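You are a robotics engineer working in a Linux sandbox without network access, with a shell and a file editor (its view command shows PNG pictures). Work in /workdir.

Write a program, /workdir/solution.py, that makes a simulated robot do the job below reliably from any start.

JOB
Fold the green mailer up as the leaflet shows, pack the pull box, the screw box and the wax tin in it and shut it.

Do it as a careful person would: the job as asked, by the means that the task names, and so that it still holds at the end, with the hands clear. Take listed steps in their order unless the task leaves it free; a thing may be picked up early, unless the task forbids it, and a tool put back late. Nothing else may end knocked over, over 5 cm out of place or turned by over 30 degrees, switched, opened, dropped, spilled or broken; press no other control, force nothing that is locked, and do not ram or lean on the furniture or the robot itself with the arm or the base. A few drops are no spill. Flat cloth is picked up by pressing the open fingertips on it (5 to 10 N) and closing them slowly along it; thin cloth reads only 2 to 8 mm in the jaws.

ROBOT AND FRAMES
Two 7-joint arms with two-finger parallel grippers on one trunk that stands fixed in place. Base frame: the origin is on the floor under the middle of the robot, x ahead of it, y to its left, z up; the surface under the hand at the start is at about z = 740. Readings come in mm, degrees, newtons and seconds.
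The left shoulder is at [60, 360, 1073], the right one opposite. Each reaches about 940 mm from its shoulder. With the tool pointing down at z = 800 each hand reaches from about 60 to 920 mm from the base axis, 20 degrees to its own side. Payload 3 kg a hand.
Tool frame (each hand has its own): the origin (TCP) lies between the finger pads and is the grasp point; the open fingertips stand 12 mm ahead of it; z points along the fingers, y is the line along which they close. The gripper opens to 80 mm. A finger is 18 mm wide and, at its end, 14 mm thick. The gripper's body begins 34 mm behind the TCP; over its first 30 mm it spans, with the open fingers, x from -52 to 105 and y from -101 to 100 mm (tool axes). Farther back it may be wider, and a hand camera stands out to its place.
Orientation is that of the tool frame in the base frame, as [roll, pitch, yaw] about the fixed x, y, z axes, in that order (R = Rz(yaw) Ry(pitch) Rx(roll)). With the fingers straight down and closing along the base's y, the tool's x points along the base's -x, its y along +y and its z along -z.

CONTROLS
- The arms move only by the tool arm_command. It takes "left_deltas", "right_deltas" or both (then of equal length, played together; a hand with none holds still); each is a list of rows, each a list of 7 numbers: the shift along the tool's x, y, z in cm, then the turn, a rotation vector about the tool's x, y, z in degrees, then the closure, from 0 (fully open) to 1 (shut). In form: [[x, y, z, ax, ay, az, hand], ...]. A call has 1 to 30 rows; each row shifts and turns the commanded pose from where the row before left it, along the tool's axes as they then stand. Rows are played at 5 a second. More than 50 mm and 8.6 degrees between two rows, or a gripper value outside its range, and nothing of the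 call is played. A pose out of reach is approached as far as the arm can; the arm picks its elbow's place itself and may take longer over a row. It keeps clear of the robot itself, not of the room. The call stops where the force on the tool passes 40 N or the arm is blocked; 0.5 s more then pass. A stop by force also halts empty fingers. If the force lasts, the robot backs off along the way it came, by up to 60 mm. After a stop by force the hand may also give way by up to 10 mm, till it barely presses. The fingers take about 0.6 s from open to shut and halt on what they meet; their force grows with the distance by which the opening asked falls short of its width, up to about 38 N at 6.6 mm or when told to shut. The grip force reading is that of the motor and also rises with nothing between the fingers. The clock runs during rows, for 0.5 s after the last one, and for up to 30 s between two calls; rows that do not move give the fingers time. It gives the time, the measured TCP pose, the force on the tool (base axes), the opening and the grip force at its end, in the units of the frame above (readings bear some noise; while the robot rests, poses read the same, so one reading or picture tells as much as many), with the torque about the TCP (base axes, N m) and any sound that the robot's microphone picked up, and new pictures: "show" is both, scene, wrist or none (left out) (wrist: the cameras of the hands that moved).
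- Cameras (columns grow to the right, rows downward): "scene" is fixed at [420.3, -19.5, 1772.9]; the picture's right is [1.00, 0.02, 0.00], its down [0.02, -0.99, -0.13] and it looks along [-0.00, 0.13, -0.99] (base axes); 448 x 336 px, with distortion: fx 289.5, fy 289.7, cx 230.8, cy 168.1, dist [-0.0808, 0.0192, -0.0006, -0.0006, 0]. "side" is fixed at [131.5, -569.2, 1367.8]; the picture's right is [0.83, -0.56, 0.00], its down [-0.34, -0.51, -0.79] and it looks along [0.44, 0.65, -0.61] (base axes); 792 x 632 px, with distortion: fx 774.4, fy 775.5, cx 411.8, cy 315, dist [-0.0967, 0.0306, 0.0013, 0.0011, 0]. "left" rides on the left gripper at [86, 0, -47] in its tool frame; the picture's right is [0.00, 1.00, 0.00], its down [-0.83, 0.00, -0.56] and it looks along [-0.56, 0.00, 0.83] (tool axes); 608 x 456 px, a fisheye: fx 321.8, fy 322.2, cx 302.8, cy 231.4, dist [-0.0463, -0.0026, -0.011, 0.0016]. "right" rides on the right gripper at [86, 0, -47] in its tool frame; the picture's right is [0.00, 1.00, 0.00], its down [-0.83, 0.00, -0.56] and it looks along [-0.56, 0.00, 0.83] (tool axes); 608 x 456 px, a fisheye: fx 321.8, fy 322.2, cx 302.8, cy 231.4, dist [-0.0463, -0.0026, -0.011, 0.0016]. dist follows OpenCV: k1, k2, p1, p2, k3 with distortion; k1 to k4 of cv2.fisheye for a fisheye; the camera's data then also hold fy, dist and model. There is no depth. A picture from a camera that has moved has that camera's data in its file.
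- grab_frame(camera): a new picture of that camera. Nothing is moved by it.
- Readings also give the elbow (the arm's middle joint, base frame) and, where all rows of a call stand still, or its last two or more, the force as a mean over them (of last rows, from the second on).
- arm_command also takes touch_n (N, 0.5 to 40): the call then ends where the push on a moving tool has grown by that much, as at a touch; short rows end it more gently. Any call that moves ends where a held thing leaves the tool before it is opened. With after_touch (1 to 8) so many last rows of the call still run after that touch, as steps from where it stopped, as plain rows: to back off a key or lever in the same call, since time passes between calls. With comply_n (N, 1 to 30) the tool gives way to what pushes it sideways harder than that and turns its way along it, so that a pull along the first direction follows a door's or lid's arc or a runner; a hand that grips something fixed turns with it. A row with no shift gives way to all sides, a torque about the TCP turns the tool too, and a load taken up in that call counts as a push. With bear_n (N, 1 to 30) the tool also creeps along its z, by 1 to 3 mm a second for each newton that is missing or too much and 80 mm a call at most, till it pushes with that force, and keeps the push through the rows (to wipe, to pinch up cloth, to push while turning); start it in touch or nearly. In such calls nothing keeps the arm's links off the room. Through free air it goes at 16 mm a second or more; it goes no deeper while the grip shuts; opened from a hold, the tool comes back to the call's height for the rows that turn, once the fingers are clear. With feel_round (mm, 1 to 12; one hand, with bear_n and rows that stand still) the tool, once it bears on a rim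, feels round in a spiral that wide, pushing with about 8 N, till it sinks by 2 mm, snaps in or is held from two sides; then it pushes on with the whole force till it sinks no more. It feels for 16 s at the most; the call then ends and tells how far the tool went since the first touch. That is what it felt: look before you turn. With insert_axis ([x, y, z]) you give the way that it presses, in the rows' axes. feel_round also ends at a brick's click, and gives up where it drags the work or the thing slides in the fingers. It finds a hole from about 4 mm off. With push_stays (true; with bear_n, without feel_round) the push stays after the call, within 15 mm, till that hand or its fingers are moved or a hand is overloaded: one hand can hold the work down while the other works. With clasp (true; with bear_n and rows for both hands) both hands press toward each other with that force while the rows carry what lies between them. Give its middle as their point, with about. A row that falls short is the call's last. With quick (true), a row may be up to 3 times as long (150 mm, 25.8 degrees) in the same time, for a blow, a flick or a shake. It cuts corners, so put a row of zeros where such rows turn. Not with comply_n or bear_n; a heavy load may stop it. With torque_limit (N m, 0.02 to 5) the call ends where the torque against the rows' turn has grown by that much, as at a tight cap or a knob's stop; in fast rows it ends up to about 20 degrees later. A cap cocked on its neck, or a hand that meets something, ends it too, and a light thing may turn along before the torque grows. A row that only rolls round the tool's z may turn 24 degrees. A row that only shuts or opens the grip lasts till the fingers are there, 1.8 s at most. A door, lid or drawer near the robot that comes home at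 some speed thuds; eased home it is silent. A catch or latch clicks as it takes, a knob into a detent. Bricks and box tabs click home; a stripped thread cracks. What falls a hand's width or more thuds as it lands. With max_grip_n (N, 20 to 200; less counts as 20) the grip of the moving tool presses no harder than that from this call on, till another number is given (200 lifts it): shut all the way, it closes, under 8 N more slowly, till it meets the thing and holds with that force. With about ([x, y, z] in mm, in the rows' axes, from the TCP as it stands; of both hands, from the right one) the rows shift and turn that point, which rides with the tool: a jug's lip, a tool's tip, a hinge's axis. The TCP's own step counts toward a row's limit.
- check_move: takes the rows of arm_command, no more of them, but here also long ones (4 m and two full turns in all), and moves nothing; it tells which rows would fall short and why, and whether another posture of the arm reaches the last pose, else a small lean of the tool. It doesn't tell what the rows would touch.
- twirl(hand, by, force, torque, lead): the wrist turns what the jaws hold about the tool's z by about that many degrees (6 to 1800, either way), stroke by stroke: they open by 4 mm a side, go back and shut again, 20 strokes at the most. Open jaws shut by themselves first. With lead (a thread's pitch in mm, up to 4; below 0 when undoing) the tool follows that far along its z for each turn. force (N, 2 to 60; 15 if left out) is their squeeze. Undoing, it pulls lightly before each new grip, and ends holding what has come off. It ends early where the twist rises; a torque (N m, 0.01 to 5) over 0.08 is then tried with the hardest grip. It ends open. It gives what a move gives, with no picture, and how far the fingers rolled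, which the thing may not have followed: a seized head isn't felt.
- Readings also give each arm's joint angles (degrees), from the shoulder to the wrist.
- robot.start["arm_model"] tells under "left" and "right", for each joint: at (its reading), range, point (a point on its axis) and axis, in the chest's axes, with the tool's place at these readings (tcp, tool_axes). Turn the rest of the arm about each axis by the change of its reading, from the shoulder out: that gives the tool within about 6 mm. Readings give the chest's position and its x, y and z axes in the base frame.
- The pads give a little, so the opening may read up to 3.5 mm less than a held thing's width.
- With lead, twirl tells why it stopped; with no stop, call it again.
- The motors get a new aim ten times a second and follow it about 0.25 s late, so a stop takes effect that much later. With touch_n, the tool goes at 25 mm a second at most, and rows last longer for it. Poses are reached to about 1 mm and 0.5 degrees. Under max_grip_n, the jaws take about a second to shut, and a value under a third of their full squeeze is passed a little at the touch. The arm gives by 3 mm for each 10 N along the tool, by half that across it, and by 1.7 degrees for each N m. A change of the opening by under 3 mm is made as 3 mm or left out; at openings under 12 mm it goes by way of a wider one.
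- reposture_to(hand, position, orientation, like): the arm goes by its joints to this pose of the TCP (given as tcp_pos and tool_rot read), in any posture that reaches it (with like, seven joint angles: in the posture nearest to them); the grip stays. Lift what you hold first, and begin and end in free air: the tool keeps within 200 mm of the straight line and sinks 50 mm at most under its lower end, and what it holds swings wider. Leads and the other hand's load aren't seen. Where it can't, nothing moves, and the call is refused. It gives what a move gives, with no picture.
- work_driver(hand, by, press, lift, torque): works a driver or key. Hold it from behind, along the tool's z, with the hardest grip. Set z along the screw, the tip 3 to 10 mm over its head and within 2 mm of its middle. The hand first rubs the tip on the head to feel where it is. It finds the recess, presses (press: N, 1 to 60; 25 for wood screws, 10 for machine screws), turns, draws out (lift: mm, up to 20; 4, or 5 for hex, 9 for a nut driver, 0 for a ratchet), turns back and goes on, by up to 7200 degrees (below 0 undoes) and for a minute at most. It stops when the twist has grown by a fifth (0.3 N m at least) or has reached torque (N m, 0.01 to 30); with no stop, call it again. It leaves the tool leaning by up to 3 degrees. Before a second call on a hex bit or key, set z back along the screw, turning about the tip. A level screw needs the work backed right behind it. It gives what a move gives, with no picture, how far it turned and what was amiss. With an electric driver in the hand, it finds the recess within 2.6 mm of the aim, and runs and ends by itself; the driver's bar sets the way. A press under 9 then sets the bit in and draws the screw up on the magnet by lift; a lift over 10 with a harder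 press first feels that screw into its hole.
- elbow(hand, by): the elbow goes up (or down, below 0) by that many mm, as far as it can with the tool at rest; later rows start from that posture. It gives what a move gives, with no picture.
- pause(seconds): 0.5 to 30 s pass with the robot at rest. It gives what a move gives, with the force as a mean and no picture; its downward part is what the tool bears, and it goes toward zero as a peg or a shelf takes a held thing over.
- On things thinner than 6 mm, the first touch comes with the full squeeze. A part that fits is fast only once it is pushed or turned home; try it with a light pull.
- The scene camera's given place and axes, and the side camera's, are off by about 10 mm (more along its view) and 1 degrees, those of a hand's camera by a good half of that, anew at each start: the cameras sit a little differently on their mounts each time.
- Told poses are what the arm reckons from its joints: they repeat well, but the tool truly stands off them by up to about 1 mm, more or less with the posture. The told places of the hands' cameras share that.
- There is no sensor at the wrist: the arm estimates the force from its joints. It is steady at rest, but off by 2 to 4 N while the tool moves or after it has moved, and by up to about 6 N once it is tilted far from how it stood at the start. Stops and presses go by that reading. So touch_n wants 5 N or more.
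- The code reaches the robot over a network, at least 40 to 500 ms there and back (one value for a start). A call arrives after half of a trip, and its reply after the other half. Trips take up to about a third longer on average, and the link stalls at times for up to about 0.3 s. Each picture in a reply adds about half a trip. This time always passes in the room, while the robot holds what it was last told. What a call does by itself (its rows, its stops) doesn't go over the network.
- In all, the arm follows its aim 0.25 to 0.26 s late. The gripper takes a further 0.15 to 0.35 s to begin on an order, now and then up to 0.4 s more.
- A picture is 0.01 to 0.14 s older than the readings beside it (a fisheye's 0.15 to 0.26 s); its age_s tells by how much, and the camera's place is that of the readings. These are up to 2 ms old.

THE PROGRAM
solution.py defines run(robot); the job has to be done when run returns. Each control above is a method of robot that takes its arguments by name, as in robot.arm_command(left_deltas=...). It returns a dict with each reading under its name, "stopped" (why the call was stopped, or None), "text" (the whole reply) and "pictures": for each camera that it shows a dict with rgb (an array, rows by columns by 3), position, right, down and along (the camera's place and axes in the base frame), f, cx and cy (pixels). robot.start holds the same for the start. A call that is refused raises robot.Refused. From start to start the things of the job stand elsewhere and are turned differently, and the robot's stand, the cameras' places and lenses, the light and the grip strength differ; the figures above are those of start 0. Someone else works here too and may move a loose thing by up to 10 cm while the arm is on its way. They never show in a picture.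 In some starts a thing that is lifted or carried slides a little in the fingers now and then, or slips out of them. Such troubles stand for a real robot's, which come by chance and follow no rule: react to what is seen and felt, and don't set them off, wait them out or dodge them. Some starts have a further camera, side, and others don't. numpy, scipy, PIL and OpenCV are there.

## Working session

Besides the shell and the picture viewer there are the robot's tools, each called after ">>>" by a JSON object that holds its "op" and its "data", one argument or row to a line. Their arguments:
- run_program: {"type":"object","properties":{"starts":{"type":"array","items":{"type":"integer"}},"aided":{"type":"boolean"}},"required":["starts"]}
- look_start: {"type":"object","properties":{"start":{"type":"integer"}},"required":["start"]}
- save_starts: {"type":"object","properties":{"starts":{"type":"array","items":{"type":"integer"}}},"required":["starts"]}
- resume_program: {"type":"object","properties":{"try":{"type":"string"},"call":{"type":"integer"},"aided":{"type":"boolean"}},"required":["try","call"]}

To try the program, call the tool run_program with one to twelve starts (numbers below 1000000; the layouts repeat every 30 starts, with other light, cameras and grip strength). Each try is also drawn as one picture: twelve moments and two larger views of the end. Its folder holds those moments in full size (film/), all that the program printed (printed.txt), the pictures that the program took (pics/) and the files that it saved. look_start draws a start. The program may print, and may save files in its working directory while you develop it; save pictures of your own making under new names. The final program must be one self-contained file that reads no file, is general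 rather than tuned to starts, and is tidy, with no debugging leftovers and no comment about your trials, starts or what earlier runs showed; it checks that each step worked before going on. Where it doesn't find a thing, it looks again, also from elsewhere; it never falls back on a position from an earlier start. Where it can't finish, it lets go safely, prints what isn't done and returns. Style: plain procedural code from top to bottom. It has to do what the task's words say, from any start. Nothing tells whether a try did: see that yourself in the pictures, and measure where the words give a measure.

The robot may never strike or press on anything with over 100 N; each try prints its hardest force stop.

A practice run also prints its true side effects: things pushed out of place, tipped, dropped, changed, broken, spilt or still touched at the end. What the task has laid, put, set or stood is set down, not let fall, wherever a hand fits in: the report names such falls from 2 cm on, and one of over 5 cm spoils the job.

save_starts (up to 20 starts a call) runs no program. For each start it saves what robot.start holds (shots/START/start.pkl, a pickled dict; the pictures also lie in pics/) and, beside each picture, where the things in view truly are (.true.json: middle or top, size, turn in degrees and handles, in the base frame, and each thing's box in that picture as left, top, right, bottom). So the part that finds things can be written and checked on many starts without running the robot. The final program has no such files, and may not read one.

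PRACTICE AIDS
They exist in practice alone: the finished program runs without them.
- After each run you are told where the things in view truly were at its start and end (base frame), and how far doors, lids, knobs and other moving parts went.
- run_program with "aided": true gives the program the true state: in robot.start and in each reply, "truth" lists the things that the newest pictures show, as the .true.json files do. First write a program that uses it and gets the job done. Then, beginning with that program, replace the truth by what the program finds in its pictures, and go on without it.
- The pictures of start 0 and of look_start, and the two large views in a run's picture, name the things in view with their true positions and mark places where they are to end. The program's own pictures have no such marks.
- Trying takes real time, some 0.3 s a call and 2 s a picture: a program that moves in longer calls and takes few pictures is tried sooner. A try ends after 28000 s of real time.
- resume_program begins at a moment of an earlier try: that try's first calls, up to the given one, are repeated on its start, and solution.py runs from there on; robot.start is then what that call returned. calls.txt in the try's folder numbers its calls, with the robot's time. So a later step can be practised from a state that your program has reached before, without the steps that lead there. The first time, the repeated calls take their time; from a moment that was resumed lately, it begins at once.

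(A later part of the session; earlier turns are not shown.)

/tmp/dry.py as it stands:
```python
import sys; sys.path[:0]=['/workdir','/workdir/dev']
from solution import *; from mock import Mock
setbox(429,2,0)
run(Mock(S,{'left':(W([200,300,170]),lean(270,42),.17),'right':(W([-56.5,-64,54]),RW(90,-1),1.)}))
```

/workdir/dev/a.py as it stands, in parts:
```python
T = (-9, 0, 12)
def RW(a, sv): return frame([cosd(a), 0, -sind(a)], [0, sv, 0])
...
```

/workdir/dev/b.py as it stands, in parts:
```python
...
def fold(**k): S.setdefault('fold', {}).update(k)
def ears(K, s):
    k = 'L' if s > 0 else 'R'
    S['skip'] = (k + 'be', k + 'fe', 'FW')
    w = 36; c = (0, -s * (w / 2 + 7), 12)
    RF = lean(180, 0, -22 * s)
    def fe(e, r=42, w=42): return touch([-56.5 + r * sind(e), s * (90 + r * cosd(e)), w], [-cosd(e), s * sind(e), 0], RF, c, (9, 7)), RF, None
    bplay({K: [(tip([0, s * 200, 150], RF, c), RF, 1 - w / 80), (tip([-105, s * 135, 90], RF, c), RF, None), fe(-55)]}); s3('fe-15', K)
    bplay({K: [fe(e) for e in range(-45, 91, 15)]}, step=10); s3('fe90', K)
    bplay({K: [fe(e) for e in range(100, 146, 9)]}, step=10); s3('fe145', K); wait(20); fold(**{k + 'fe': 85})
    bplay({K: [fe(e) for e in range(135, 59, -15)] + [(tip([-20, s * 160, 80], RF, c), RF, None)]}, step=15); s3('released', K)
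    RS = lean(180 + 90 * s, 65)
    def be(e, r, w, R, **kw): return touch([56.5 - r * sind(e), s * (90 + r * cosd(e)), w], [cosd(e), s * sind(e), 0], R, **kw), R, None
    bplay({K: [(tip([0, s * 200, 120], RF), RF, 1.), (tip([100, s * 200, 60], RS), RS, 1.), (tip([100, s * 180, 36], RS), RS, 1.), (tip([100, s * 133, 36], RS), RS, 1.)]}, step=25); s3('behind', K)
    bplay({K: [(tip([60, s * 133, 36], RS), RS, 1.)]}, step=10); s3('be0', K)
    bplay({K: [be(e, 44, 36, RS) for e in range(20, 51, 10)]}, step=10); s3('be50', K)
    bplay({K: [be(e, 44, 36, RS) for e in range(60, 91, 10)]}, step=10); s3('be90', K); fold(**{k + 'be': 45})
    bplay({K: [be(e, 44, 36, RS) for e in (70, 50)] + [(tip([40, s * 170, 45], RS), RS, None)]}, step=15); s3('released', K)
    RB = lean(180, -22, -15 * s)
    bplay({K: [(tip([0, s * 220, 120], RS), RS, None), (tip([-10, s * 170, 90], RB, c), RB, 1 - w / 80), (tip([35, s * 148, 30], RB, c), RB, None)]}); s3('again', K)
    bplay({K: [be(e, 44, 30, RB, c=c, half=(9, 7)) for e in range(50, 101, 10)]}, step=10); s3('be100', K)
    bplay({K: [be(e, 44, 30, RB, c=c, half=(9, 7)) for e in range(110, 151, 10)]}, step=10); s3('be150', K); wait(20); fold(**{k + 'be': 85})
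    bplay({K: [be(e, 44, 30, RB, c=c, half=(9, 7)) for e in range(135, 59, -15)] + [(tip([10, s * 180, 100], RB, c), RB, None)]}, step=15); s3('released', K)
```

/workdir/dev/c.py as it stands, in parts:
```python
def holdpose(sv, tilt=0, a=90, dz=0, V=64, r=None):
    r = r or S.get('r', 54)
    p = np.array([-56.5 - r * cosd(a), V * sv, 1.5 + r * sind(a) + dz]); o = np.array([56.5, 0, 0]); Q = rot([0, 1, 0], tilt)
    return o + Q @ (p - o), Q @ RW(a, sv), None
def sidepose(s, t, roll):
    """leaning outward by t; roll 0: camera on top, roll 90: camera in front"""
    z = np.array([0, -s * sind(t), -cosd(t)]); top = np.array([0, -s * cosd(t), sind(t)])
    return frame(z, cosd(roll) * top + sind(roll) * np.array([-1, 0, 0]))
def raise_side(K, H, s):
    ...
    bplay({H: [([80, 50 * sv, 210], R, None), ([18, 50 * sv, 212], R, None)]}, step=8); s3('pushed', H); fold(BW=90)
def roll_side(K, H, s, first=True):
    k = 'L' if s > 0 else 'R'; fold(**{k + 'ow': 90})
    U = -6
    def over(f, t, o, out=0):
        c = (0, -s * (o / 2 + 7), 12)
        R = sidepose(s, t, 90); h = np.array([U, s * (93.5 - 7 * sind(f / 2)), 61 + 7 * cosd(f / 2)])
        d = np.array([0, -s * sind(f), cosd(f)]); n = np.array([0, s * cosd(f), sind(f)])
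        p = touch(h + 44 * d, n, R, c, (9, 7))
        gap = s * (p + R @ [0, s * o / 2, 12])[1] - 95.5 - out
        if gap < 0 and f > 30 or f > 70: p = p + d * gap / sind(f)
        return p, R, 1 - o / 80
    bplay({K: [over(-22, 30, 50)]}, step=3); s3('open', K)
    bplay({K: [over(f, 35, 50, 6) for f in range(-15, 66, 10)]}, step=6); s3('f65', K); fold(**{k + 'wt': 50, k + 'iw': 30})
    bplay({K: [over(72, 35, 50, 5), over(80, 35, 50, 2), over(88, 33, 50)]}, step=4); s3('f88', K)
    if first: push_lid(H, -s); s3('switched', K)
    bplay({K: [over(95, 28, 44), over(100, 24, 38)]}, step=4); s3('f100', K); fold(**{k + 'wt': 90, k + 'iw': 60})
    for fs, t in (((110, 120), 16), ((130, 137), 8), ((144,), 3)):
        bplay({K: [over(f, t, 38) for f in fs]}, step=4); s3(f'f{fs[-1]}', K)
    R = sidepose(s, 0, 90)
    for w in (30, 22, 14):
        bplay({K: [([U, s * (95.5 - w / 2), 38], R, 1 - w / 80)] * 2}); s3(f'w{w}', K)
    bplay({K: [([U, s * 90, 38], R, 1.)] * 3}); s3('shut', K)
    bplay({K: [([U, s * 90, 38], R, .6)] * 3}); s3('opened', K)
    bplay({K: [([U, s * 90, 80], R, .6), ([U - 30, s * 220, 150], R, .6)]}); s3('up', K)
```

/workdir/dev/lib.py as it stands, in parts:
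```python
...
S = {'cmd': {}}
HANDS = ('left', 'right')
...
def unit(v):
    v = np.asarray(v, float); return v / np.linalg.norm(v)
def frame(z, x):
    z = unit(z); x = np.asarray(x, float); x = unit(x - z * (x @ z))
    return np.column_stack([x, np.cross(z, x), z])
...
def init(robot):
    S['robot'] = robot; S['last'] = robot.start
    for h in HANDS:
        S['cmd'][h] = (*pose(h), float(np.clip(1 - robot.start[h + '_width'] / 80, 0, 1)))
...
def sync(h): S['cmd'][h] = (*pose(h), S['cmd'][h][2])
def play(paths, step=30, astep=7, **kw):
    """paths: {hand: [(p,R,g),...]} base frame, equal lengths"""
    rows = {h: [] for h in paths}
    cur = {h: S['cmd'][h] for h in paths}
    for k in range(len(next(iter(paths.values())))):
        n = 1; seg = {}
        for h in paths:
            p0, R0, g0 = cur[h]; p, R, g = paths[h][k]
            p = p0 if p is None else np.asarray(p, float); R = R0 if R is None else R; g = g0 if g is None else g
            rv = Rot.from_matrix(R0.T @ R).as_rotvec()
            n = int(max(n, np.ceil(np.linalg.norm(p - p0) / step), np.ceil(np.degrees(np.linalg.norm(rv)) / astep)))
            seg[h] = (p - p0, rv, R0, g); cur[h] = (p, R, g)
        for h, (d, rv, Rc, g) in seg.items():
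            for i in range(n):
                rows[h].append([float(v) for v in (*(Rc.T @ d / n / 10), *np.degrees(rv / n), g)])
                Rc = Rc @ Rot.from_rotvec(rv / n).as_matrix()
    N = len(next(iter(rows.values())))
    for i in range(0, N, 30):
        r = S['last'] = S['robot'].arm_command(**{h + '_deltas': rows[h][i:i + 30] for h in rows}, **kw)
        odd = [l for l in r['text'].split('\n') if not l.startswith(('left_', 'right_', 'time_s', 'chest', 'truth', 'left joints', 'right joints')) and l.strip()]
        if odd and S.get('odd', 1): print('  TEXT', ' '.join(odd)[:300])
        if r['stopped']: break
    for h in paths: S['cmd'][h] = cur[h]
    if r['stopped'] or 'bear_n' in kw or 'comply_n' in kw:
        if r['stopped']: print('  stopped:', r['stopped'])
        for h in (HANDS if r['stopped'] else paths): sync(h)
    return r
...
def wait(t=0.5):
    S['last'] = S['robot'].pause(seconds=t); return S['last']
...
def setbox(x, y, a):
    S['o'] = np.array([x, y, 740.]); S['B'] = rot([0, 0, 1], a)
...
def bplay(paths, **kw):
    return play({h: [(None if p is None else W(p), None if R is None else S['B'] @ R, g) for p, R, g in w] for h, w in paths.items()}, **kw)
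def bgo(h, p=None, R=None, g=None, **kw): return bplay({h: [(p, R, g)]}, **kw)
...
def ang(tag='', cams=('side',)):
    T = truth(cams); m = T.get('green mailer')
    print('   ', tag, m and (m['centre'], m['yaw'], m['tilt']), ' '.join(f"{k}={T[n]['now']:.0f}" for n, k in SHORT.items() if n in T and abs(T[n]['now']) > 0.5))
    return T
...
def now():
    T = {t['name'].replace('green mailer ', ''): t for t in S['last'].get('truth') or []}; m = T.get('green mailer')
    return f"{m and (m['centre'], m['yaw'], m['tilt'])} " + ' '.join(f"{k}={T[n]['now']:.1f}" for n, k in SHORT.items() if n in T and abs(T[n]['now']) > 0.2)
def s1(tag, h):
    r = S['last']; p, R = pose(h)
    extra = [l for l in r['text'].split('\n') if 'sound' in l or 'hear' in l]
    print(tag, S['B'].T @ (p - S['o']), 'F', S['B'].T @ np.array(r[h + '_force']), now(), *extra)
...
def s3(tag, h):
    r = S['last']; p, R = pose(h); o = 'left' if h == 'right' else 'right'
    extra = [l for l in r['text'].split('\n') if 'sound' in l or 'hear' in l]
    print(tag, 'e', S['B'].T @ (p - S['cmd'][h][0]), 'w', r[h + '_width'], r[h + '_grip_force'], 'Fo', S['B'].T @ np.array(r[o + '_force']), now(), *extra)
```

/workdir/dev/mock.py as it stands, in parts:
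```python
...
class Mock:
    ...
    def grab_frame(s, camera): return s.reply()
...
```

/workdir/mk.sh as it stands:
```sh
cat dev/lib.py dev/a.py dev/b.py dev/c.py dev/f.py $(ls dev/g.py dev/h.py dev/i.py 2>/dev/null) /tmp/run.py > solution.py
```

```bash
cd /workdir; head -22 runs/029_start2/printed.txt | cut -c1-200; grep -i -E "click|sound" runs/029_start2/printed.txt | head; tail -1 runs/029_start2/calls.txt; python3 -c "
from PIL import Image
im=Image.open('runs/029_start2/film.png'); print(im.size); im.crop((0,600,1280,1000)).save('view/c.png')"
```

```text
hold e [0.  0.5 1.8] w 2.4 33.1 Fo [ 1.5  0.5 -1. ] ([425.0, 0.0, 742.0], -90.0, 0) FW=89.4 BW=69.6 Lwt=0.7 Rfe=-33.5 Rwg=0.3
fe-15 e [-0.1 -0.5  0. ] w 36.5 0.0 Fo [ 0.1  2.1 11.8] ([425.0, 0.0, 742.0], -90.0, 0) FW=89.5 BW=69.6 Lfe=-35.6 Lwt=0.7 Rfe=-33.5
fe90 e [0.4 0.1 0. ] w 36.4 0.1 Fo [ 1.1  1.4 11.1] ([426.0, 0.0, 742.0], -90.0, 0) FW=89.7 Lfe=89.4 Lwt=0.7 Rfe=-33.5
fe145 e [ 0.7 -0.2  0. ] w 36.4 0.0 Fo [ 1.   1.1 11. ] ([426.0, 0.0, 742.0], -90.0, 0) FW=89.6 BW=69.6 Lfe=144.4 Lwt=0.7 Rfe=-33.5
released e [0.9 0.4 0.8] w 36.5 0.1 Fo [ 1.3  0.1 11.3] ([425.0, 0.0, 742.0], -90.0, 0) FW=89.8 BW=69.6 Lfe=85.6 Lwt=0.7 Rfe=-33.5
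behind e [1.  0.4 0. ] w 0.0 22.8 Fo [ 2.3  2.4 10.3] ([425.0, 0.0, 742.0], -90.0, 0) FW=89.7 BW=69.6 Lwt=0.7 Rfe=-33.4
be0 e [0.8 0.3 1.1] w 0.0 22.6 Fo [ 2.1  2.1 10.8] ([425.0, 0.0, 742.0], -90.0, 0) FW=90.1 Lfe=85.6 Lbe=12.8 Lwt=0.7 Rfe=-33.4
be50 e [2.4 1.8 1.2] w 0.0 22.5 Fo [ 1.8 -0.2 11.2] ([424.0, 1.0, 743.0], -89.0, 1) FW=90.9 Lfe=85.6 Lbe=38.1 Low=-1.6 Lwt=1.0 Rfe=-33.4 Row=0.6
be90 e [0.6 0.3 0.1] w 0.0 22.3 Fo [ 0.9  1.4 11.5] ([424.0, 0.0, 742.0], -89.0, 0) FW=90.1 BW=82.3 Lfe=85.6 Lbe=89.6 Lwt=1.1 Liw=0.3 Rfe=-33.4 Row=0.8
released e [0.2 0.4 1.6] w 0.0 22.2 Fo [ 1.9  1.7 10.8] ([425.0, 0.0, 742.0], -90.0, 0) FW=90.0 Lfe=85.6 Lbe=43.8 Lwt=1.1 Liw=0.3 Rfe=-33.4 Row=0.8
again e [0.3 0.6 0.5] w 36.0 0.1 Fo [-0.2 -0.3 11.9] ([425.0, 0.0, 742.0], -90.0, 0) FW=89.8 Lfe=85.6 Lbe=43.7 Lwt=1.1 Liw=0.3 Rfe=-33.4 Row=0.8
be100 e [0.9 0.7 0.9] w 35.8 0.1 Fo [ 1.4 -0.8 10.9] ([425.0, 0.0, 742.0], -90.0, 0) FW=89.8 Lfe=85.6 Lbe=97.7 Lwt=1.1 Liw=0.3 Rfe=-33.4 Row=0.8
be150 e [0.2 0.8 1. ] w 35.8 0.0 Fo [ 1.3 -0.1 10.4] ([425.0, 0.0, 742.0], -90.0, 0) FW=89.8 BW=74.7 Lfe=85.6 Lbe=141.0 Lwt=1.1 Liw=0.3 Rfe=-33.4 Row=0.8
released e [-0.2 -0.1  0.5] w 36.0 0.0 Fo [1.5 0.5 9.4] ([425.0, 0.0, 742.0], -90.0, 0) FW=89.7 BW=69.1 Lbe=82.4 Lwt=1.1 Liw=0.3 Rfe=-33.4 Row=0.8
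tilted e [0.4 0.4 0.3] w 0.0 25.7 Fo [ 2.8 -0.3  0.9] ([428.0, -1.0, 759.0], -90.0, 18) FW=91.0 BW=69.3 Lfe=85.6 Lwt=1.1 Liw=0.3 Rfe=-33.4 Row=0.8
under e [-0.2  0.4  0.7] w 0.0 25.8 Fo [ 2.5 -0.3  1.3] ([426.0, -1.0, 754.0], -90.0, 12) FW=90.7 BW=69.2 Lfe=85.6 Low=11.6 Lwt=7.0 Liw=6.3 Rfe=-33.4 Row=0.8
35 e [-0.2 -0.1  0.9] w 0.0 25.5 Fo [ 1.7 -0.8  6.4] ([425.0, -1.0, 742.0], -90.0, 0) FW=90.4 BW=69.4 Lfe=85.6 Lbe=82.3 Low=25.9 Lwt=9.5 Liw=8.6 Rfe=-33.4 Row=0.8
80 e [0.4 0.7 0.3] w 0.0 26.2 Fo [1.  0.8 5. ] ([425.0, -1.0, 742.0], -90.0, 0) FW=90.3 Lfe=88.4 Lbe=82.3 Low=72.9 Lwt=6.5 Liw=5.8 Rfe=-33.4 Row=0.8
open e [-0.5  0.6  0.9] w 49.6 0.0 Fo [ 1.4 -0.1  5.5] ([425.0, -1.0, 742.0], -90.0, 0) FW=90.3 Lfe=88.6 Lbe=83.6 Low=75.9 Lwt=4.7 Liw=4.2 Rfe=-33.4 Row=0.8
f65 e [-0.1  0.3  1.1] w 49.8 0.6 Fo [ 2.9 -1.2  5.9] ([425.0, -1.0, 741.0], -90.0, 0) FW=90.2 BW=69.4 Lfe=90.0 Lbe=96.3 Low=90.4 Lwt=46.4 Liw=12.0 Rfe=-33.4 Row=0.8
f88 e [0.2 0.9 1.4] w 49.6 0.0 Fo [2.9 0.1 7.3] ([425.0, -1.0, 741.0], -90.0, 0) FW=90.2 BW=69.7 Lfe=90.2 Lbe=101.2 Low=90.5 Lwt=61.3 Liw=20.1 Rfe=-33.4 Row=0.8
let go e [ 0.4 -0.2 -1.3] w 60.1 0.1 Fo [1.2 2.6 3.9] ([425.0, -1.0, 741.0], -90.0, 0) FW=90.2 BW=69.8 LID=0.4 Lfe=90.0 Lbe=100.9 Low=90.4 Lwt=61.0 Liw=20.8 Rfe=-33.4 Row=0.6
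83 284.6 s grab_frame
(1280, 1000)
```

View /workdir/view/c.png

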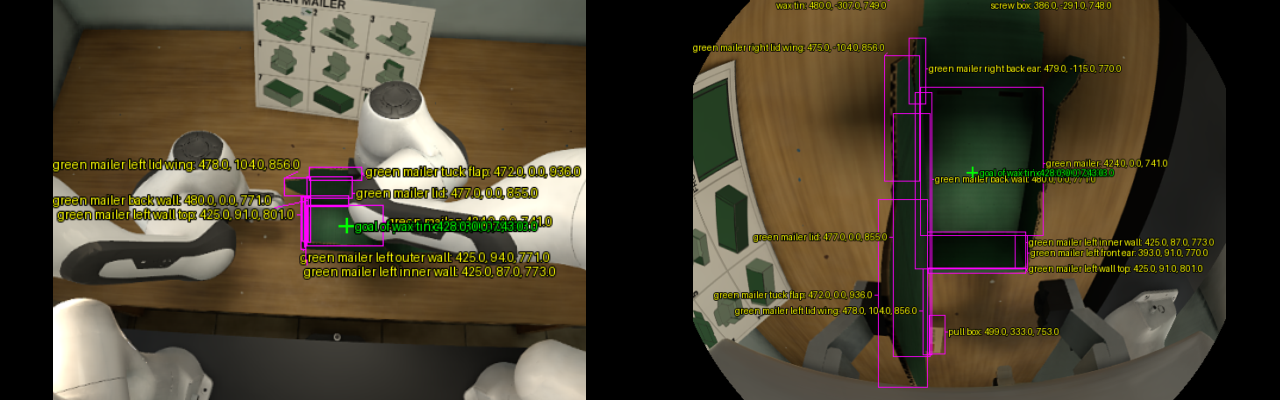

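```bash
cd /workdir; tail -8 runs/029_start2/calls.txt; cat >> dev/lib.py <<'E'
def camlook(campos, target, down):
    campos = np.array(campos, float); a = unit(np.array(target, float) - campos)
    d = np.array(down, float); d = unit(d - a * (d @ a))
    R = Rot.from_matrix(np.column_stack([np.cross(d, a), d, a]) @ np.column_stack([[0, 1, 0], [-.829, 0, -.559], [-.559, 0, .829]]).T).as_matrix()
    return campos - R @ np.array([86, 0, -47.]), R
def snap(cam, name):
    r = S['robot'].grab_frame(camera=cam)
    if 'pictures' in r: pickle.dump((r['pictures'][cam], r.get('truth')), open(name + '.pkl', 'wb'))
E
cat > /tmp/run.py <<'E'
def run(robot):
    init(robot); setbox(424, 0, -.7); fold(FW=90, BW=90, Low=90, Lwt=90, Liw=90, Lfe=90, Lbe=90)
    R = RW(90, -1)
    bplay({'right': [([80, -50, 212], R, None), ([80, -50, 260], R, None), ([-50, -250, 260], R, None)]}); s3('R away', 'right'); ang()
    print([k for k in S['last']])
    RL = frame([0, .2, -1], [0, -1, 0])
    bplay({'left': [([-55, 120, 140], RW(90, 1), 1.)]})
    RL = RW(90, 1)
    p, Rc = camlook([-20, -20, 130], [0, 85, 0], [0, -1, -1])
    bplay({'right': [(p + [0, -100, 100], Rc, 0.)], 'left': [([-55, 300, 200], RL, 1.)]}); bgo('right', p); snap('right', 'tab0')
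    bgo('right', p + [0, -150, 100])
    RL = sidepose(1, 10, 90)
    bplay({'left': [([-5, 200, 150], RL, 1.), ([-5, 92, 100], RL, 1.), ([-5, 92, 82], RL, 1.)]})
    for z in (76, 73, 70, 68):
        r = bgo('left', [-5, 92, z], step=1.5); s1(z, 'left')
    print(r['text'][:1500] if 0 else '')
    bplay({'left': [([-5, 92, 100], RL, 1.), ([-5, 300, 200], RL, 1.)]}); ang()
    bgo('right', p); snap('right', 'tab1')
E
sh mk.sh; sed -i "s/'left':(W(\[200,300,170\]),lean(270,42),.17),'right':(W(\[-56.5,-64,54\]),RW(90,-1),1.)/'left':(W([-36,220,150]),sidepose(1,0,90),.6),'right':(W([18,-50,212]),RW(90,-1),.25)/" /tmp/dry.py; python3 /tmp/dry.py | grep -A1 '!' | cut -c1-150 | tail -32
```

```text
76 275.2 s arm_command
77 276.3 s arm_command
78 277.6 s arm_command
79 279.5 s arm_command
80 280.7 s arm_command
81 282.2 s arm_command
82 284.4 s arm_command
83 284.6 s grab_frame
      ! r.root+/Rwg=1@25 r.body/Rwg=5@25
      ! r.body/FW=-21@4 r.body/Rwg=-21@2 r.body/LID=-21@4 r.body/BW=-20@4 r.wrist/Rfe=-15@4 r.body/Rbe=-12@4 r.body/Rfe=-7@4
      ! r.body/Rwg=-21@1 r.body/FW=-18@0 r.body/LID=-18@0 r.body/BW=-12@0 r.body/Rfe=-12@0 r.wrist/Rfe=-7@0 r.tip-/FW=-6@0
      ! l.tip+/Lwt=1@3 l.tip-/Lwt=2@3 l.tip+/Low=2@3
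76 [-5. 92. 76.] F [0. 0. 0.] None 
      ! l.tip+/Lwt=-2@1 l.tip-/Lwt=-1@1 l.tip+/Low=-1@1 l.tip-/Liw=1@1 l.tip+/Liw=2@1 l.tip-/Low=2@1
73 [-5. 92. 73.] F [0. 0. 0.] None 
      ! l.tip-/Lwt=-4@1 l.tip+/Low=-4@1 l.tip+/Lwt=-3@0 l.tip-/Liw=-2@1 l.tip+/Lfe=1@1 l.tip+/Lbe=1@1 l.tip-/Lfe=1@1
70 [-5. 92. 70.] F [0. 0. 0.] None 
      ! l.tip-/Lwt=-4@1 l.tip+/Low=-4@0 l.tip-/Liw=-4@1 l.tip+/Lwt=-3@1 l.tip+/Lfe=-1@1 l.tip-/Lfe=-1@1 l.tip+/Lbe=0@0
68 [-5. 92. 68.] F [0. 0. 0.] None 
--
      ! r.body/FW=-21@6 r.body/Rwg=-21@4 r.body/LID=-21@6 r.body/BW=-20@6 r.wrist/Rfe=-15@6 r.body/Rbe=-12@6 r.body/Rfe=-12@5
```

```bash
cd /workdir; sed -i 's/p, Rc = camlook.*/p, Rc = np.array([-62., 20, 85]), RW(90, -1)/' /tmp/run.py; sh mk.sh; python3 /tmp/dry.py | grep -A1 '! r' | cut -c1-150 | tail
```

```text
(no output)
```

>>> {"op": "resume_program", "data": {
  "try": "029_start2",
  "call": 83,
  "aided": true
}}

```text
start 2: the program ran to its end; ended at 315 s after 16 calls; force stops 0; side effects: none; picture: runs/030_start2/film.png
truly, at the start (base frame, mm): green mailer middle [380.0, 88.0, 741.0], turned -95.0 degrees; pull box middle [494.0, 335.0, 753.0], turned -100.0 degrees; green mailer inside top [384.0, 88.0, 743.0], turned -95.0 degrees; screw box middle [386.0, -291.0, 748.0], turned -98.0 degrees; wax tin middle [480.0, -307.0, 749.0], turned -96.0 degrees; green mailer left lid wing middle [560.0, 176.0, 741.0], turned to 0.0 degrees (shut 90.0, open 0.0); green mailer left back ear middle [474.0, 195.0, 741.0], turned to 0.0 degrees (shut 90.0, open 0.0); green mailer left inner wall middle [396.0, 276.0, 741.0], turned to 0.0 degrees (shut 90.0, open 0.0); green mailer left wall top middle [394.0, 244.0, 741.0], turned to 0.0 degrees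 (shut 90.0, open 0.0); green mailer left outer wall middle [391.0, 211.0, 741.0], turned to -0.0 degrees (shut 90.0, open 0.0); green mailer lid middle [550.0, 73.0, 741.0], turned to -0.0 degrees (shut 90.0, open 0.0); green mailer back wall middle [466.0, 81.0, 741.0], turned to -0.0 degrees (shut 90.0, open 0.0); green mailer tuck flap middle [630.0, 66.0, 741.0], turned to -0.0 degrees (shut 90.0, open 0.0); green mailer left front ear middle [306.0, 210.0, 741.0], turned to -0.0 degrees (shut 90.0, open 0.0); green mailer right lid wing middle [541.0, -30.0, 741.0], turned to 0.0 degrees (shut 90.0, open 0.0); mailer leaflet middle [824.0, 32.0, 873.0], turned -97.0 degrees
truly, at the end (base frame, mm): green mailer middle [424.0, 0.0, 741.0], turned -90.0 degrees; pull box middle [499.0, 333.0, 753.0], turned -96.0 degrees; green mailer inside top [428.0, 0.0, 743.0], turned -90.0 degrees; screw box middle [386.0, -291.0, 748.0], turned -98.0 degrees; wax tin middle [480.0, -307.0, 749.0], turned -96.0 degrees; green mailer front wall middle [367.0, 1.0, 771.0], turned to 88.6 degrees (shut 90.0, open 0.0); green mailer left front ear middle [393.0, 91.0, 770.0], turned to 89.5 degrees (shut 90.0, open 0.0); green mailer left wall top middle [425.0, 91.0, 801.0], turned to 81.5 degrees (shut 90.0, open 0.0); green mailer left inner wall middle [425.0, 87.0, 773.0], turned to 97.7 degrees (shut 90.0, open 0.0); green mailer left outer wall middle [425.0, 94.0, 771.0], turned to 89.6 degrees (shut 90.0, open 0.0); green mailer lid middle [479.0, 0.0, 855.0], turned to -0.1 degrees (shut 90.0, open 0.0); green mailer left back ear middle [456.0, 90.0, 769.0], turned to 89.5 degrees (shut 90.0, open 0.0); green mailer back wall middle [480.0, 0.0, 771.0], turned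 to 91.0 degrees (shut 90.0, open 0.0); green mailer right front ear middle [352.0, -110.0, 769.0], turned to -33.4 degrees (shut 90.0, open 0.0); green mailer left lid wing middle [480.0, 104.0, 856.0], turned to 0.1 degrees (shut 90.0, open 0.0); green mailer tuck flap middle [477.0, 0.0, 936.0], turned to 0.8 degrees (shut 90.0, open 0.0)
truly, parts that move: green mailer left lid wing turns from 90 (shut) to 0 (open) degrees: 0 at the start, 0 to 0.1 on the way, 0.1 at the end; green mailer left back ear turns from 90 (shut) to 0 (open) degrees: 0 at the start, 0 to 141 on the way, 89.5 at the end; green mailer left inner wall turns from 90 (shut) to 0 (open) degrees: 0 at the start, 0 to 105.9 on the way, 97.7 at the end; green mailer left wall top turns from 90 (shut) to 0 (open) degrees: 0 at the start, 0 to 98.2 on the way, 81.5 at the end; green mailer left outer wall turns from 90 (shut) to 0 (open) degrees: -0 at the start, -1.6 to 90.5 on the way, 89.6 at the end; green mailer lid turns from 90 (shut) to 0 (open) degrees: -0 at the start, -0.1 to 2.2 on the way, -0.1 at the end; green mailer back wall turns from 90 (shut) to 0 (open) degrees: -0 at the start, -0 to 91.3 on the way, 91 at the end; green mailer tuck flap turns from 90 (shut) to 0 (open) degrees: -0 at the start, -0 to 1.6 on the way, 0.8 at the end
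R away e [-0.  -0.7 -0.6] w 60.1 0.0 Fo [0.7 1.3 0. ] ([424.0, 0.0, 741.0], -90.0, 0) FW=88.6 BW=91.0 TF=0.8 Lfe=89.5 Lbe=89.5 Low=89.6 Lwt=80.0 Liw=99.2
     ([424.0, 0.0, 741.0], -90.0, 0) FW=89 BW=91 TF=1 Lfe=90 Lbe=90 Low=90 Lwt=80 Liw=99
['stopped', 'text', 'time_s', 'left_tcp_pos', 'left_tool_rot', 'left_force', 'left_torque', 'left_width', 'left_grip_force', 'left_joint angles', 'left_elbow', 'right_tcp_pos', 'right_tool_rot', 'right_force', 'right_torque', 'right_width', 'right_grip_force', 'right_joint angles', 'right_elbow', "right joints allow a turn about the tool's z of", 'chest position', 'chest axes', 'truth', 'pictures']
76 [-5.1 92.3 76.2] F [0.4 0.7 0.8] ([424.0, 0.0, 741.0], -90.0, 0) FW=88.6 BW=91.0 Lfe=89.5 Lbe=89.5 Low=89.6 Lwt=80.0 Liw=99.2 Rfe=-33.4
  TEXT heard: click, click
73 [-5.3 92.2 74.7] F [-0.4 -0.7  5.9] ([424.0, 0.0, 741.0], -90.0, 0) FW=88.6 BW=91.0 Lfe=89.5 Lbe=89.5 Low=89.6 Lwt=80.9 Liw=98.3 Rfe=-33.4 heard: click, click
70 [-5.3 92.2 74.5] F [-2.7 -0.8 16.6] ([424.0, 0.0, 741.0], -90.0, 0) FW=88.6 BW=91.0 Lfe=89.5 Lbe=89.5 Low=89.6 Lwt=81.0 Liw=98.3 Rfe=-33.4
68 [-5.3 91.8 74.4] F [-2.5  0.8 20.5] ([424.0, 0.0, 741.0], -90.0, 0) FW=88.6 BW=91.0 Lfe=89.6 Lbe=89.6 Low=90.0 Lwt=81.4 Liw=97.8 Rfe=-33.4

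     ([424.0, 0.0, 741.0], -90.0, 0) FW=89 BW=91 TF=1 Rfe=-33
```

```bash
cd /workdir; tail -1 runs/030_start2/calls.txt; python3 - <<'E'
s=open('dev/c.py').read()
s=s.replace("""    bplay({K: [([U, s * 90, 80], R, .6), ([U - 30, s * 220, 150], R, .6)]}); s3('up', K)
""","""    R1 = sidepose(s, 10, 90)
    bplay({K: [([U, s * 90, 80], R, .6), ([U, s * 93, 84], R1, 1.), ([U, s * 93, 84], R1, 1.), ([U, s * 93, 84], R1, 1.)]})
    bgo(K, [U, s * 93, 70], step=2); s1('seat', K)
    bplay({K: [([U, s * 93, 100], R1, 1.), ([U - 30, s * 220, 150], R1, .6)]}); s3('up', K)
def take_front(H, sv):
    p, R, _ = holdpose(sv)
    bplay({H: [(p + [-10, 100 * sv, 120], R, .5), (p + [-5, 0, 60], R, None), (p, R, None), (p, R, 1.)]}); wait()
    bplay({H: [holdpose(sv, dz=-3)]}, step=2); s3('taken', H)
""")
open('dev/c.py','w').write(s)
s=open('dev/lib.py').read()
s=s.replace("if r['stopped']: break\n","if r['stopped']: break\n    if r['stopped'] and 'held thing left' in r['stopped']:\n        for h in HANDS: sync(h)\n        return play({h: [cur[h]] for h in paths}, step, astep, **kw)\n")
open('dev/lib.py','w').write(s)
E
cat > /tmp/run.py <<'E'
def run(robot):
    init(robot); setbox(424, 0, -.4); fold(FW=90, BW=90, Low=90, Lwt=90, Liw=90, Lfe=90, Lbe=90); S['r'] = 45
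    bplay({'right': [([-62, -50, 200], None, None), ([-62, -250, 200], None, None)]})
    take_front('left', 1)
    ears('right', -1)
    raise_side('right', 'left', -1)
    roll_side('right', 'left', -1, False)
    if 'Mock' not in str(robot): ang()
E
sh mk.sh; sed -i "s/^run(.*/run(Mock(S,{'left':(W([-5,300,200]),sidepose(1,10,90),1.),'right':(W([-62,20,85]),RW(90,-1),0.)}))/" /tmp/dry.py; python3 /tmp/dry.py | grep -A1 '!' | cut -c1-150 | head -24
```

```text
99 314.9 s grab_frame
      ! l.tip-/FW=-2@20 l.tip+/FW=-1@20 l.mid-/FW=0@20 l.mid+/FW=1@20 l.root-/FW=1@20 l.root+/FW=1@20
      ! l.tip-/FW=-2@0 l.tip+/FW=-1@1 l.mid-/FW=0@0 l.root-/FW=0@0 l.mid+/FW=1@1 l.root+/FW=1@1
taken e [ 0.  0. -0.] w 0.0 5 Fo [0. 0. 0.] None 
--
      ! r.body/Rbe=-4@4 r.body/Rwg=-1@4
be90 e [ 0. -0.  0.] w 0.0 5 Fo [0. 0. 0.] None 
--
      ! r.block/Rwg=-1@4 r.body/Rfe=1@4 r.block/LID=2@4 r.body/Rbe=3@4
be150 e [ 0. -0.  0.] w 36.0 5 Fo [0. 0. 0.] None 
      ! r.body/Rfe=3@0 r.block/Rwg=6@0
released e [ 0. -0.  0.] w 36.0 5 Fo [0. 0. 0.] None 
      ! l.body/LID=-19@18 l.wrist/TF=-3@19 l.body/Lwg=-3@17
tilted e [ 0. -0.  0.] w 0.0 5 Fo [0. 0. 0.] None 
      ! l.body/LID=-19@7 l.wrist/TF=-3@0 l.body/Lwg=-3@7
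under e [ 0. -0.  0.] w 0.0 5 Fo [0. 0. 0.] None 
      ! l.body/LID=-12@0 l.body/Lwg=-3@1
35 e [ 0. -0.  0.] w 0.0 5 Fo [0. 0. 0.] None 
--
      ! r.body/Riw=-7@17 r.block/Riw=4@17
f65 e [ 0. -0.  0.] w 50.0 5 Fo [0. 0. 0.] None 
      ! r.tip-/Rfe=-0@5 r.tip-/Rbe=1@5
f88 e [ 0. -0.  0.] w 50.0 5 Fo [0. 0. 0.] None 
      ! r.tip-/Rfe=-0@0 r.tip-/Rbe=1@0
f100 e [ 0. -0.  0.] w 38.0 5 Fo [0. 0. 0.] None 
```

```bash
cd /workdir; sed -i 's/RB = lean(180, -22, -15 \* s)/RB = lean(180, -26, -15 * s)/; s/be(e, 44, 30, RB/be(e, 44, 36, RB/g; s/range(110, 151, 10)/range(110, 147, 9)/; s/tip(\[35, s \* 148, 30\]/tip([35, s * 148, 36]/' dev/b.py; sh mk.sh; python3 /tmp/dry.py | grep -B1 '^be150' | cut -c1-150
```

```text
      ! r.block/Rwg=5@4 r.body/Rfe=5@4
be150 e [ 0. -0.  0.] w 36.0 5 Fo [0. 0. 0.] None 
```

>>> {"op": "resume_program", "data": {
  "try": "030_start2",
  "call": 99,
  "aided": true
}}

```text
start 2: the program ran to its end; ended at 446 s after 39 calls; force stops 1, the hardest at 40 N; side effects: mailer front is still touched; picture: runs/031_start2/film.png
truly, at the start (base frame, mm): green mailer middle [380.0, 88.0, 741.0], turned -95.0 degrees; pull box middle [494.0, 335.0, 753.0], turned -100.0 degrees; green mailer inside top [384.0, 88.0, 743.0], turned -95.0 degrees; screw box middle [386.0, -291.0, 748.0], turned -98.0 degrees; wax tin middle [480.0, -307.0, 749.0], turned -96.0 degrees; green mailer left lid wing middle [560.0, 176.0, 741.0], turned to 0.0 degrees (shut 90.0, open 0.0); green mailer left back ear middle [474.0, 195.0, 741.0], turned to 0.0 degrees (shut 90.0, open 0.0); green mailer left inner wall middle [396.0, 276.0, 741.0], turned to 0.0 degrees (shut 90.0, open 0.0); green mailer left wall top middle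 [394.0, 244.0, 741.0], turned to 0.0 degrees (shut 90.0, open 0.0); green mailer left outer wall middle [391.0, 211.0, 741.0], turned to -0.0 degrees (shut 90.0, open 0.0); green mailer lid middle [550.0, 73.0, 741.0], turned to -0.0 degrees (shut 90.0, open 0.0); green mailer back wall middle [466.0, 81.0, 741.0], turned to -0.0 degrees (shut 90.0, open 0.0); green mailer tuck flap middle [630.0, 66.0, 741.0], turned to -0.0 degrees (shut 90.0, open 0.0); green mailer left front ear middle [306.0, 210.0, 741.0], turned to -0.0 degrees (shut 90.0, open 0.0); green mailer right lid wing middle [541.0, -30.0, 741.0], turned to 0.0 degrees (shut 90.0, open 0.0); mailer leaflet middle [824.0, 32.0, 873.0], turned -97.0 degrees
truly, at the end (base frame, mm): green mailer middle [424.0, 1.0, 742.0], turned -90.0 degrees; pull box middle [499.0, 333.0, 753.0], turned -96.0 degrees; green mailer inside top [428.0, 1.0, 743.0], turned -90.0 degrees; screw box middle [386.0, -279.0, 748.0], turned -98.0 degrees; wax tin middle [480.0, -307.0, 749.0], turned -96.0 degrees; green mailer left front ear middle [393.0, 91.0, 770.0], turned to 89.5 degrees (shut 90.0, open 0.0); green mailer left inner wall middle [425.0, 87.0, 772.0], turned to 97.6 degrees (shut 90.0, open 0.0); green mailer left wall top middle [425.0, 91.0, 801.0], turned to 81.7 degrees (shut 90.0, open 0.0); green mailer front wall middle [368.0, 1.0, 771.0], turned to 90.0 degrees (shut 90.0, open 0.0); green mailer left outer wall middle [425.0, 94.0, 771.0], turned to 89.6 degrees (shut 90.0, open 0.0); green mailer back wall middle [481.0, 1.0, 771.0], turned to 90.2 degrees (shut 90.0, open 0.0); green mailer left lid wing middle [481.0, 104.0, 856.0], turned to 0.1 degrees (shut 90.0, open 0.0); green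 mailer right wall top middle [424.0, -129.0, 790.0], turned to 56.4 degrees (shut 90.0, open 0.0); green mailer lid middle [480.0, 1.0, 855.0], turned to -0.1 degrees (shut 90.0, open 0.0); green mailer right inner wall middle [424.0, -107.0, 813.0], turned to 30.6 degrees (shut 90.0, open 0.0); green mailer right front ear middle [392.0, -90.0, 770.0], turned to 86.6 degrees (shut 90.0, open 0.0)
truly, parts that move: green mailer left lid wing turns from 90 (shut) to 0 (open) degrees: 0 at the start, 0 to 0.1 on the way, 0.1 at the end; green mailer left back ear turns from 90 (shut) to 0 (open) degrees: 0 at the start, 0 to 89.6 on the way, 89.5 at the end; green mailer left inner wall turns from 90 (shut) to 0 (open) degrees: 0 at the start, 0 to 99.4 on the way, 97.6 at the end; green mailer left wall top turns from 90 (shut) to 0 (open) degrees: 0 at the start, 0 to 81.7 on the way, 81.7 at the end; green mailer left outer wall turns from 90 (shut) to 0 (open) degrees: -0 at the start, -0 to 90 on the way, 89.6 at the end; green mailer lid turns from 90 (shut) to 0 (open) degrees: -0 at the start, -0.1 to 1.5 on the way, -0.1 at the end; green mailer back wall turns from 90 (shut) to 0 (open) degrees: -0 at the start, -0 to 91.3 on the way, 90.2 at the end; green mailer tuck flap turns from 90 (shut) to 0 (open) degrees: -0 at the start, -0 to 1.5 on the way, 0.8 at the end
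f reach, approached as far as the arm can: row 1 (row 1: the arm would meet the other arm; short by 3.0 mm and 4.0 degrees) stops so far: 1, the hardest at 40 N
f137 e [-1.1 -4.  21. ] w 38.4 0.0 Fo [-4.   2.2  8.5] ([424.0, 1.0, 741.0], -90.0, 0) FW=89.9 Lfe=89.5 Low=89.6 Lwt=81.6 Liw=97.6 Rfe=89.5 Rbe=89.5 Row=89.8 Rwt=86.7 Riw=8.6
  TEXT right hand out of reach, approached as far as the arm can: row 1 (row 1: the arm would meet the other arm; short by 4.0 mm and 3.0 degrees) stops so far: 1, the hardest at 40 N
f144 e [-1.1 -5.2 28.4] w 38.4 0.6 Fo [-1.7  1.4  3.5] ([424.0, 1.0, 741.0], -90.0, 0) FW=89.9 Lfe=89.5 Low=89.6 Lwt=81.6 Liw=97.6 Rfe=89.5 Rbe=89.5 Row=89.8 Rwt=86.7 Riw=8.5
  TEXT right hand out of reach, approached as far as the arm can: row 1 (row 1: the arm would meet the other arm; short by 4.0 mm and 3.0 degrees) stops so far: 1, the hardest at 40 N
w30 e [-1.  -2.7 26.2] w 31.1 2.4 Fo [-1.3  1.9  3.6] ([424.0, 1.0, 741.0], -90.0, 0) FW=89.9 Lfe=89.5 Low=89.6 Lwt=81.6 Liw=97.6 Rfe=90.0 Rbe=90.0 Row=90.4 Rwt=91.5 Riw=8.0
  TEXT stops so far: 1, the hardest at 40 N
w22 e [-0.6 -1.4 24.8] w 23.0 6.3 Fo [-0.9  3.3  3.2] ([425.0, 2.0, 742.0], -90.0, 0) FW=89.9 Lfe=89.5 Low=89.6 Lwt=81.6 Liw=97.6 Rfe=90.0 Rbe=90.0 Row=90.4 Rwt=99.2 Riw=11.5
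  TEXT stops so far: 1, the hardest at 40 N
w14 e [-0.4 -0.7 24.2] w 16.4 11.7 Fo [-0.8  3.3  3.6] ([425.0, 1.0, 741.0], -90.0, 0) FW=89.9 Lfe=89.5 Low=89.6 Lwt=81.6 Liw=97.6 Rfe=89.9 Rbe=89.9 Row=90.4 Rwt=99.6 Riw=33.5
  TEXT stops so far: 1, the hardest at 40 N
shut e [-0.5 -1.5 23.8] w 12.0 32.9 Fo [-1.3  2.4  3.9] ([425.0, 1.0, 741.0], -90.0, 0) FW=89.9 Lfe=89.5 Low=89.6 Lwt=81.6 Liw=97.6 Rfe=89.5 Rbe=89.5 Row=89.7 Rwt=99.3 Riw=59.8
  TEXT stops so far: 1, the hardest at 40 N
opened e [-0.7 -1.7 24.2] w 32.1 0.6 Fo [-1.3  2.   2.9] ([424.0, 1.0, 741.0], -90.0, 0) FW=89.9 Lfe=89.5 Low=89.6 Lwt=81.6 Liw=97.6 Rfe=89.0 Rbe=89.0 Row=82.7 Rwt=80.5 Riw=36.9
  TEXT stops so far: 1, the hardest at 40 N
  TEXT stops so far: 1, the hardest at 40 N
seat [  -6.4 -104.3   89.5] F [ 3.6 -0.6 -1.6] ([424.0, 1.0, 741.0], -90.0, 0) FW=90.0 Lfe=89.5 Low=89.6 Lwt=81.7 Liw=97.6 Rfe=86.6 Rbe=86.8 Row=50.5 Rwt=61.3 Riw=31.6
  TEXT stops so far: 1, the hardest at 40 N
up e [ -1.2 -31.8 -28.8] w 32.1 0.0 Fo [-0.9  1.   2.2] ([424.0, 1.0, 742.0], -90.0, 0) FW=90.0 BW=90.2 Lfe=89.5 Lbe=89.5 Low=89.6 Lwt=81.7 Liw=97.6 Rwt=56.4 Riw=30.6
     ([424.0, 1.0, 742.0], -90.0, 0) FW=90 BW=90 Lfe=90 Low=90 Lwt=82 Liw=98 Rfe=87 Rwt=56 Riw=31
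```

```bash
cd /workdir; head -28 runs/031_start2/printed.txt | sed 's/Lfe=89.5 //; s/Lbe=89.5 //; s/Low=89.6 //; s/Lwt=81.. //; s/Liw=97.. //' | cut -c1-230 | tail -18; tail -40 runs/031_start2/calls.txt | tr '\n' ';' | sed 's/arm_command/a/g'
```

```text
again e [0.4 0.3 1. ] w 36.0 0.1 Fo [ 1.  -0.4  8.7] ([426.0, 1.0, 742.0], -90.0, 0) FW=90.1 Rfe=86.2 Rbe=43.1
be100 e [-0.3 -0.6  1.1] w 35.8 0.2 Fo [0.3 1.  8.4] ([426.0, 1.0, 742.0], -90.0, 0) FW=90.0 Rfe=86.2 Rbe=97.3
be150 e [-0.9 -0.3  1.1] w 36.0 0.2 Fo [ 1.5 -0.6  6.8] ([426.0, 1.0, 742.0], -90.0, 0) FW=90.0 Rfe=86.2 Rbe=141.8
released e [-0.3 -0.7  1.2] w 36.0 0.1 Fo [0.1 0.8 9.6] ([426.0, 1.0, 742.0], -90.0, 0) FW=90.0 BW=90.5 Liw=97.6
  TEXT stops so far: 1, the hardest at 40 N stopped in row 20 (right hand): the force on the tool passed its limit at 40 N (the readings are from after the stop); the commanded pose is now the measured one
  stopped: stopped in row 20 (right hand): the force on the tool passed its limit at 40 N (the readings are from after the stop); the commanded pose is now the measured one
tilted e [0. 0. 0.] w 0.0 0.0 Fo [-0.3  0.7 -0.5] ([429.0, 1.0, 759.0], -90.0, 17) FW=90.0 BW=90.5 Liw=97.6
  TEXT stops so far: 1, the hardest at 40 N
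under e [-0.3 -0.5 -0.3] w 0.0 0.3 Fo [ 1.9  3.1 -0.7] ([426.0, 0.0, 755.0], -90.0, 12) FW=90.4 BW=90.5 Rfe=83.0 Row=11.3 Rwt=7.1 Riw=6.4
  TEXT stops so far: 1, the hardest at 40 N
35 e [-0.3 -0.8 -0.2] w 0.0 0.0 Fo [0.5 1.  3.7] ([424.0, 0.0, 742.0], -90.0, 0) FW=90.0 Rfe=83.3 Rbe=84.6 Row=26.4 Rwt=9.1 Riw=8.1
  TEXT stops so far: 1, the hardest at 40 N
80 e [-0.3 -0.8 -0.2] w 0.0 0.1 Fo [1.6 0.5 5.3] ([425.0, 1.0, 742.0], -90.0, 0) FW=89.8 Rfe=88.3 Row=73.4 Rwt=6.7 Riw=6.1
  TEXT stops so far: 1, the hardest at 40 N
open e [-0.7 -0.5  0.3] w 50.0 0.1 Fo [0.4 0.3 3.1] ([425.0, 1.0, 742.0], -90.0, 0) FW=89.8 Rfe=88.5 Row=76.1 Rwt=4.7 Riw=4.2
  TEXT stops so far: 1, the hardest at 40 N
f65 e [-0.7 -0.4  1. ] w 50.3 0.9 Fo [-0.9  1.2  4.1] ([424.0, 1.0, 741.0], -90.0, 0) FW=89.8 Rfe=89.8 Rbe=89.8 Row=90.3 Rwt=46.1 Riw=11.9
  TEXT stops so far: 1, the hardest at 40 N
99 314.9 s grab_frame;100 318.1 s a;101 323.7 s a;102 324.9 s pause;103 325.9 s a;104 330.9 s a;105 335.4 s a;106 338.1 s a;107 358.8 s pause;108 361.4 s a;109 366.3 s a;110 367.8 s a;111 369.4 s a;112 371.0 s a;113 373.1 s a;114 378.5 s a;115 380.8 s a;116 382.4 s a;117 403.1 s pause;118 406.1 s a;119 411.0 s a;120 414.0 s a;121 416.1 s a;122 420.1 s a;123 422.6 s a;124 426.8 s a;125 428.7 s a;126 429.7 s a;127 430.8 s a;128 431.6 s a;129 432.5 s a;130 433.8 s a;131 434.9 s a;132 435.9 s a;133 437.7 s a;134 439.6 s a;135 441.4 s a;136 443.5 s a;137 445.3 s a;138 445.5 s grab_frame;
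```

```bash
cd /workdir; python3 - <<'E'
s=open('dev/c.py').read()
s=s.replace("def roll_side(K, H, s, first=True):","def roll_side(K, H, s, first=True, skip=False):")
a=s.index("    bplay({K: [over(-22, 30, 50)]}"); b=s.index("    if first: push_lid")
s=s[:a]+"    if not skip:\n"+''.join('    '+l+'\n' for l in s[a:b].splitlines())+s[b:]
s=s.replace("s3('switched', K)\n","s3('switched', K)\n    else:\n        p, R, _ = holdpose(-s, dz=3); bplay({H: [(p, R, .5)] * 4 + [(p + [0, 0, 60], R, None), (p + [-30, -150 * s, 120], R, None)]}, step=15)\n")
open('dev/c.py','w').write(s)
s=open('dev/lib.py').read()
s=s.replace("'left joints', 'right joints'))","'left joints', 'right joints', 'stops so far'))")
s=s.replace("""if n in T and abs(T[n]['now']) > 0.2)""","""if n in T and abs(T[n]['now']) > 0.9 and k not in S.get('quiet', ()))""")
open('dev/lib.py','w').write(s)
E
cat > /tmp/run.py <<'E'
def run(robot):
    init(robot); setbox(424, 0, -.4); S['r'] = 45; S['quiet'] = ('Lfe', 'Lbe', 'Low', 'Lwt', 'Liw')
    S['cmd']['left'] = (*S['cmd']['left'][:2], 1.)
    roll_side('right', 'left', -1, False, True)
    if 'Mock' not in str(robot): ang()
E
sh mk.sh
```

```text
(no output)
```

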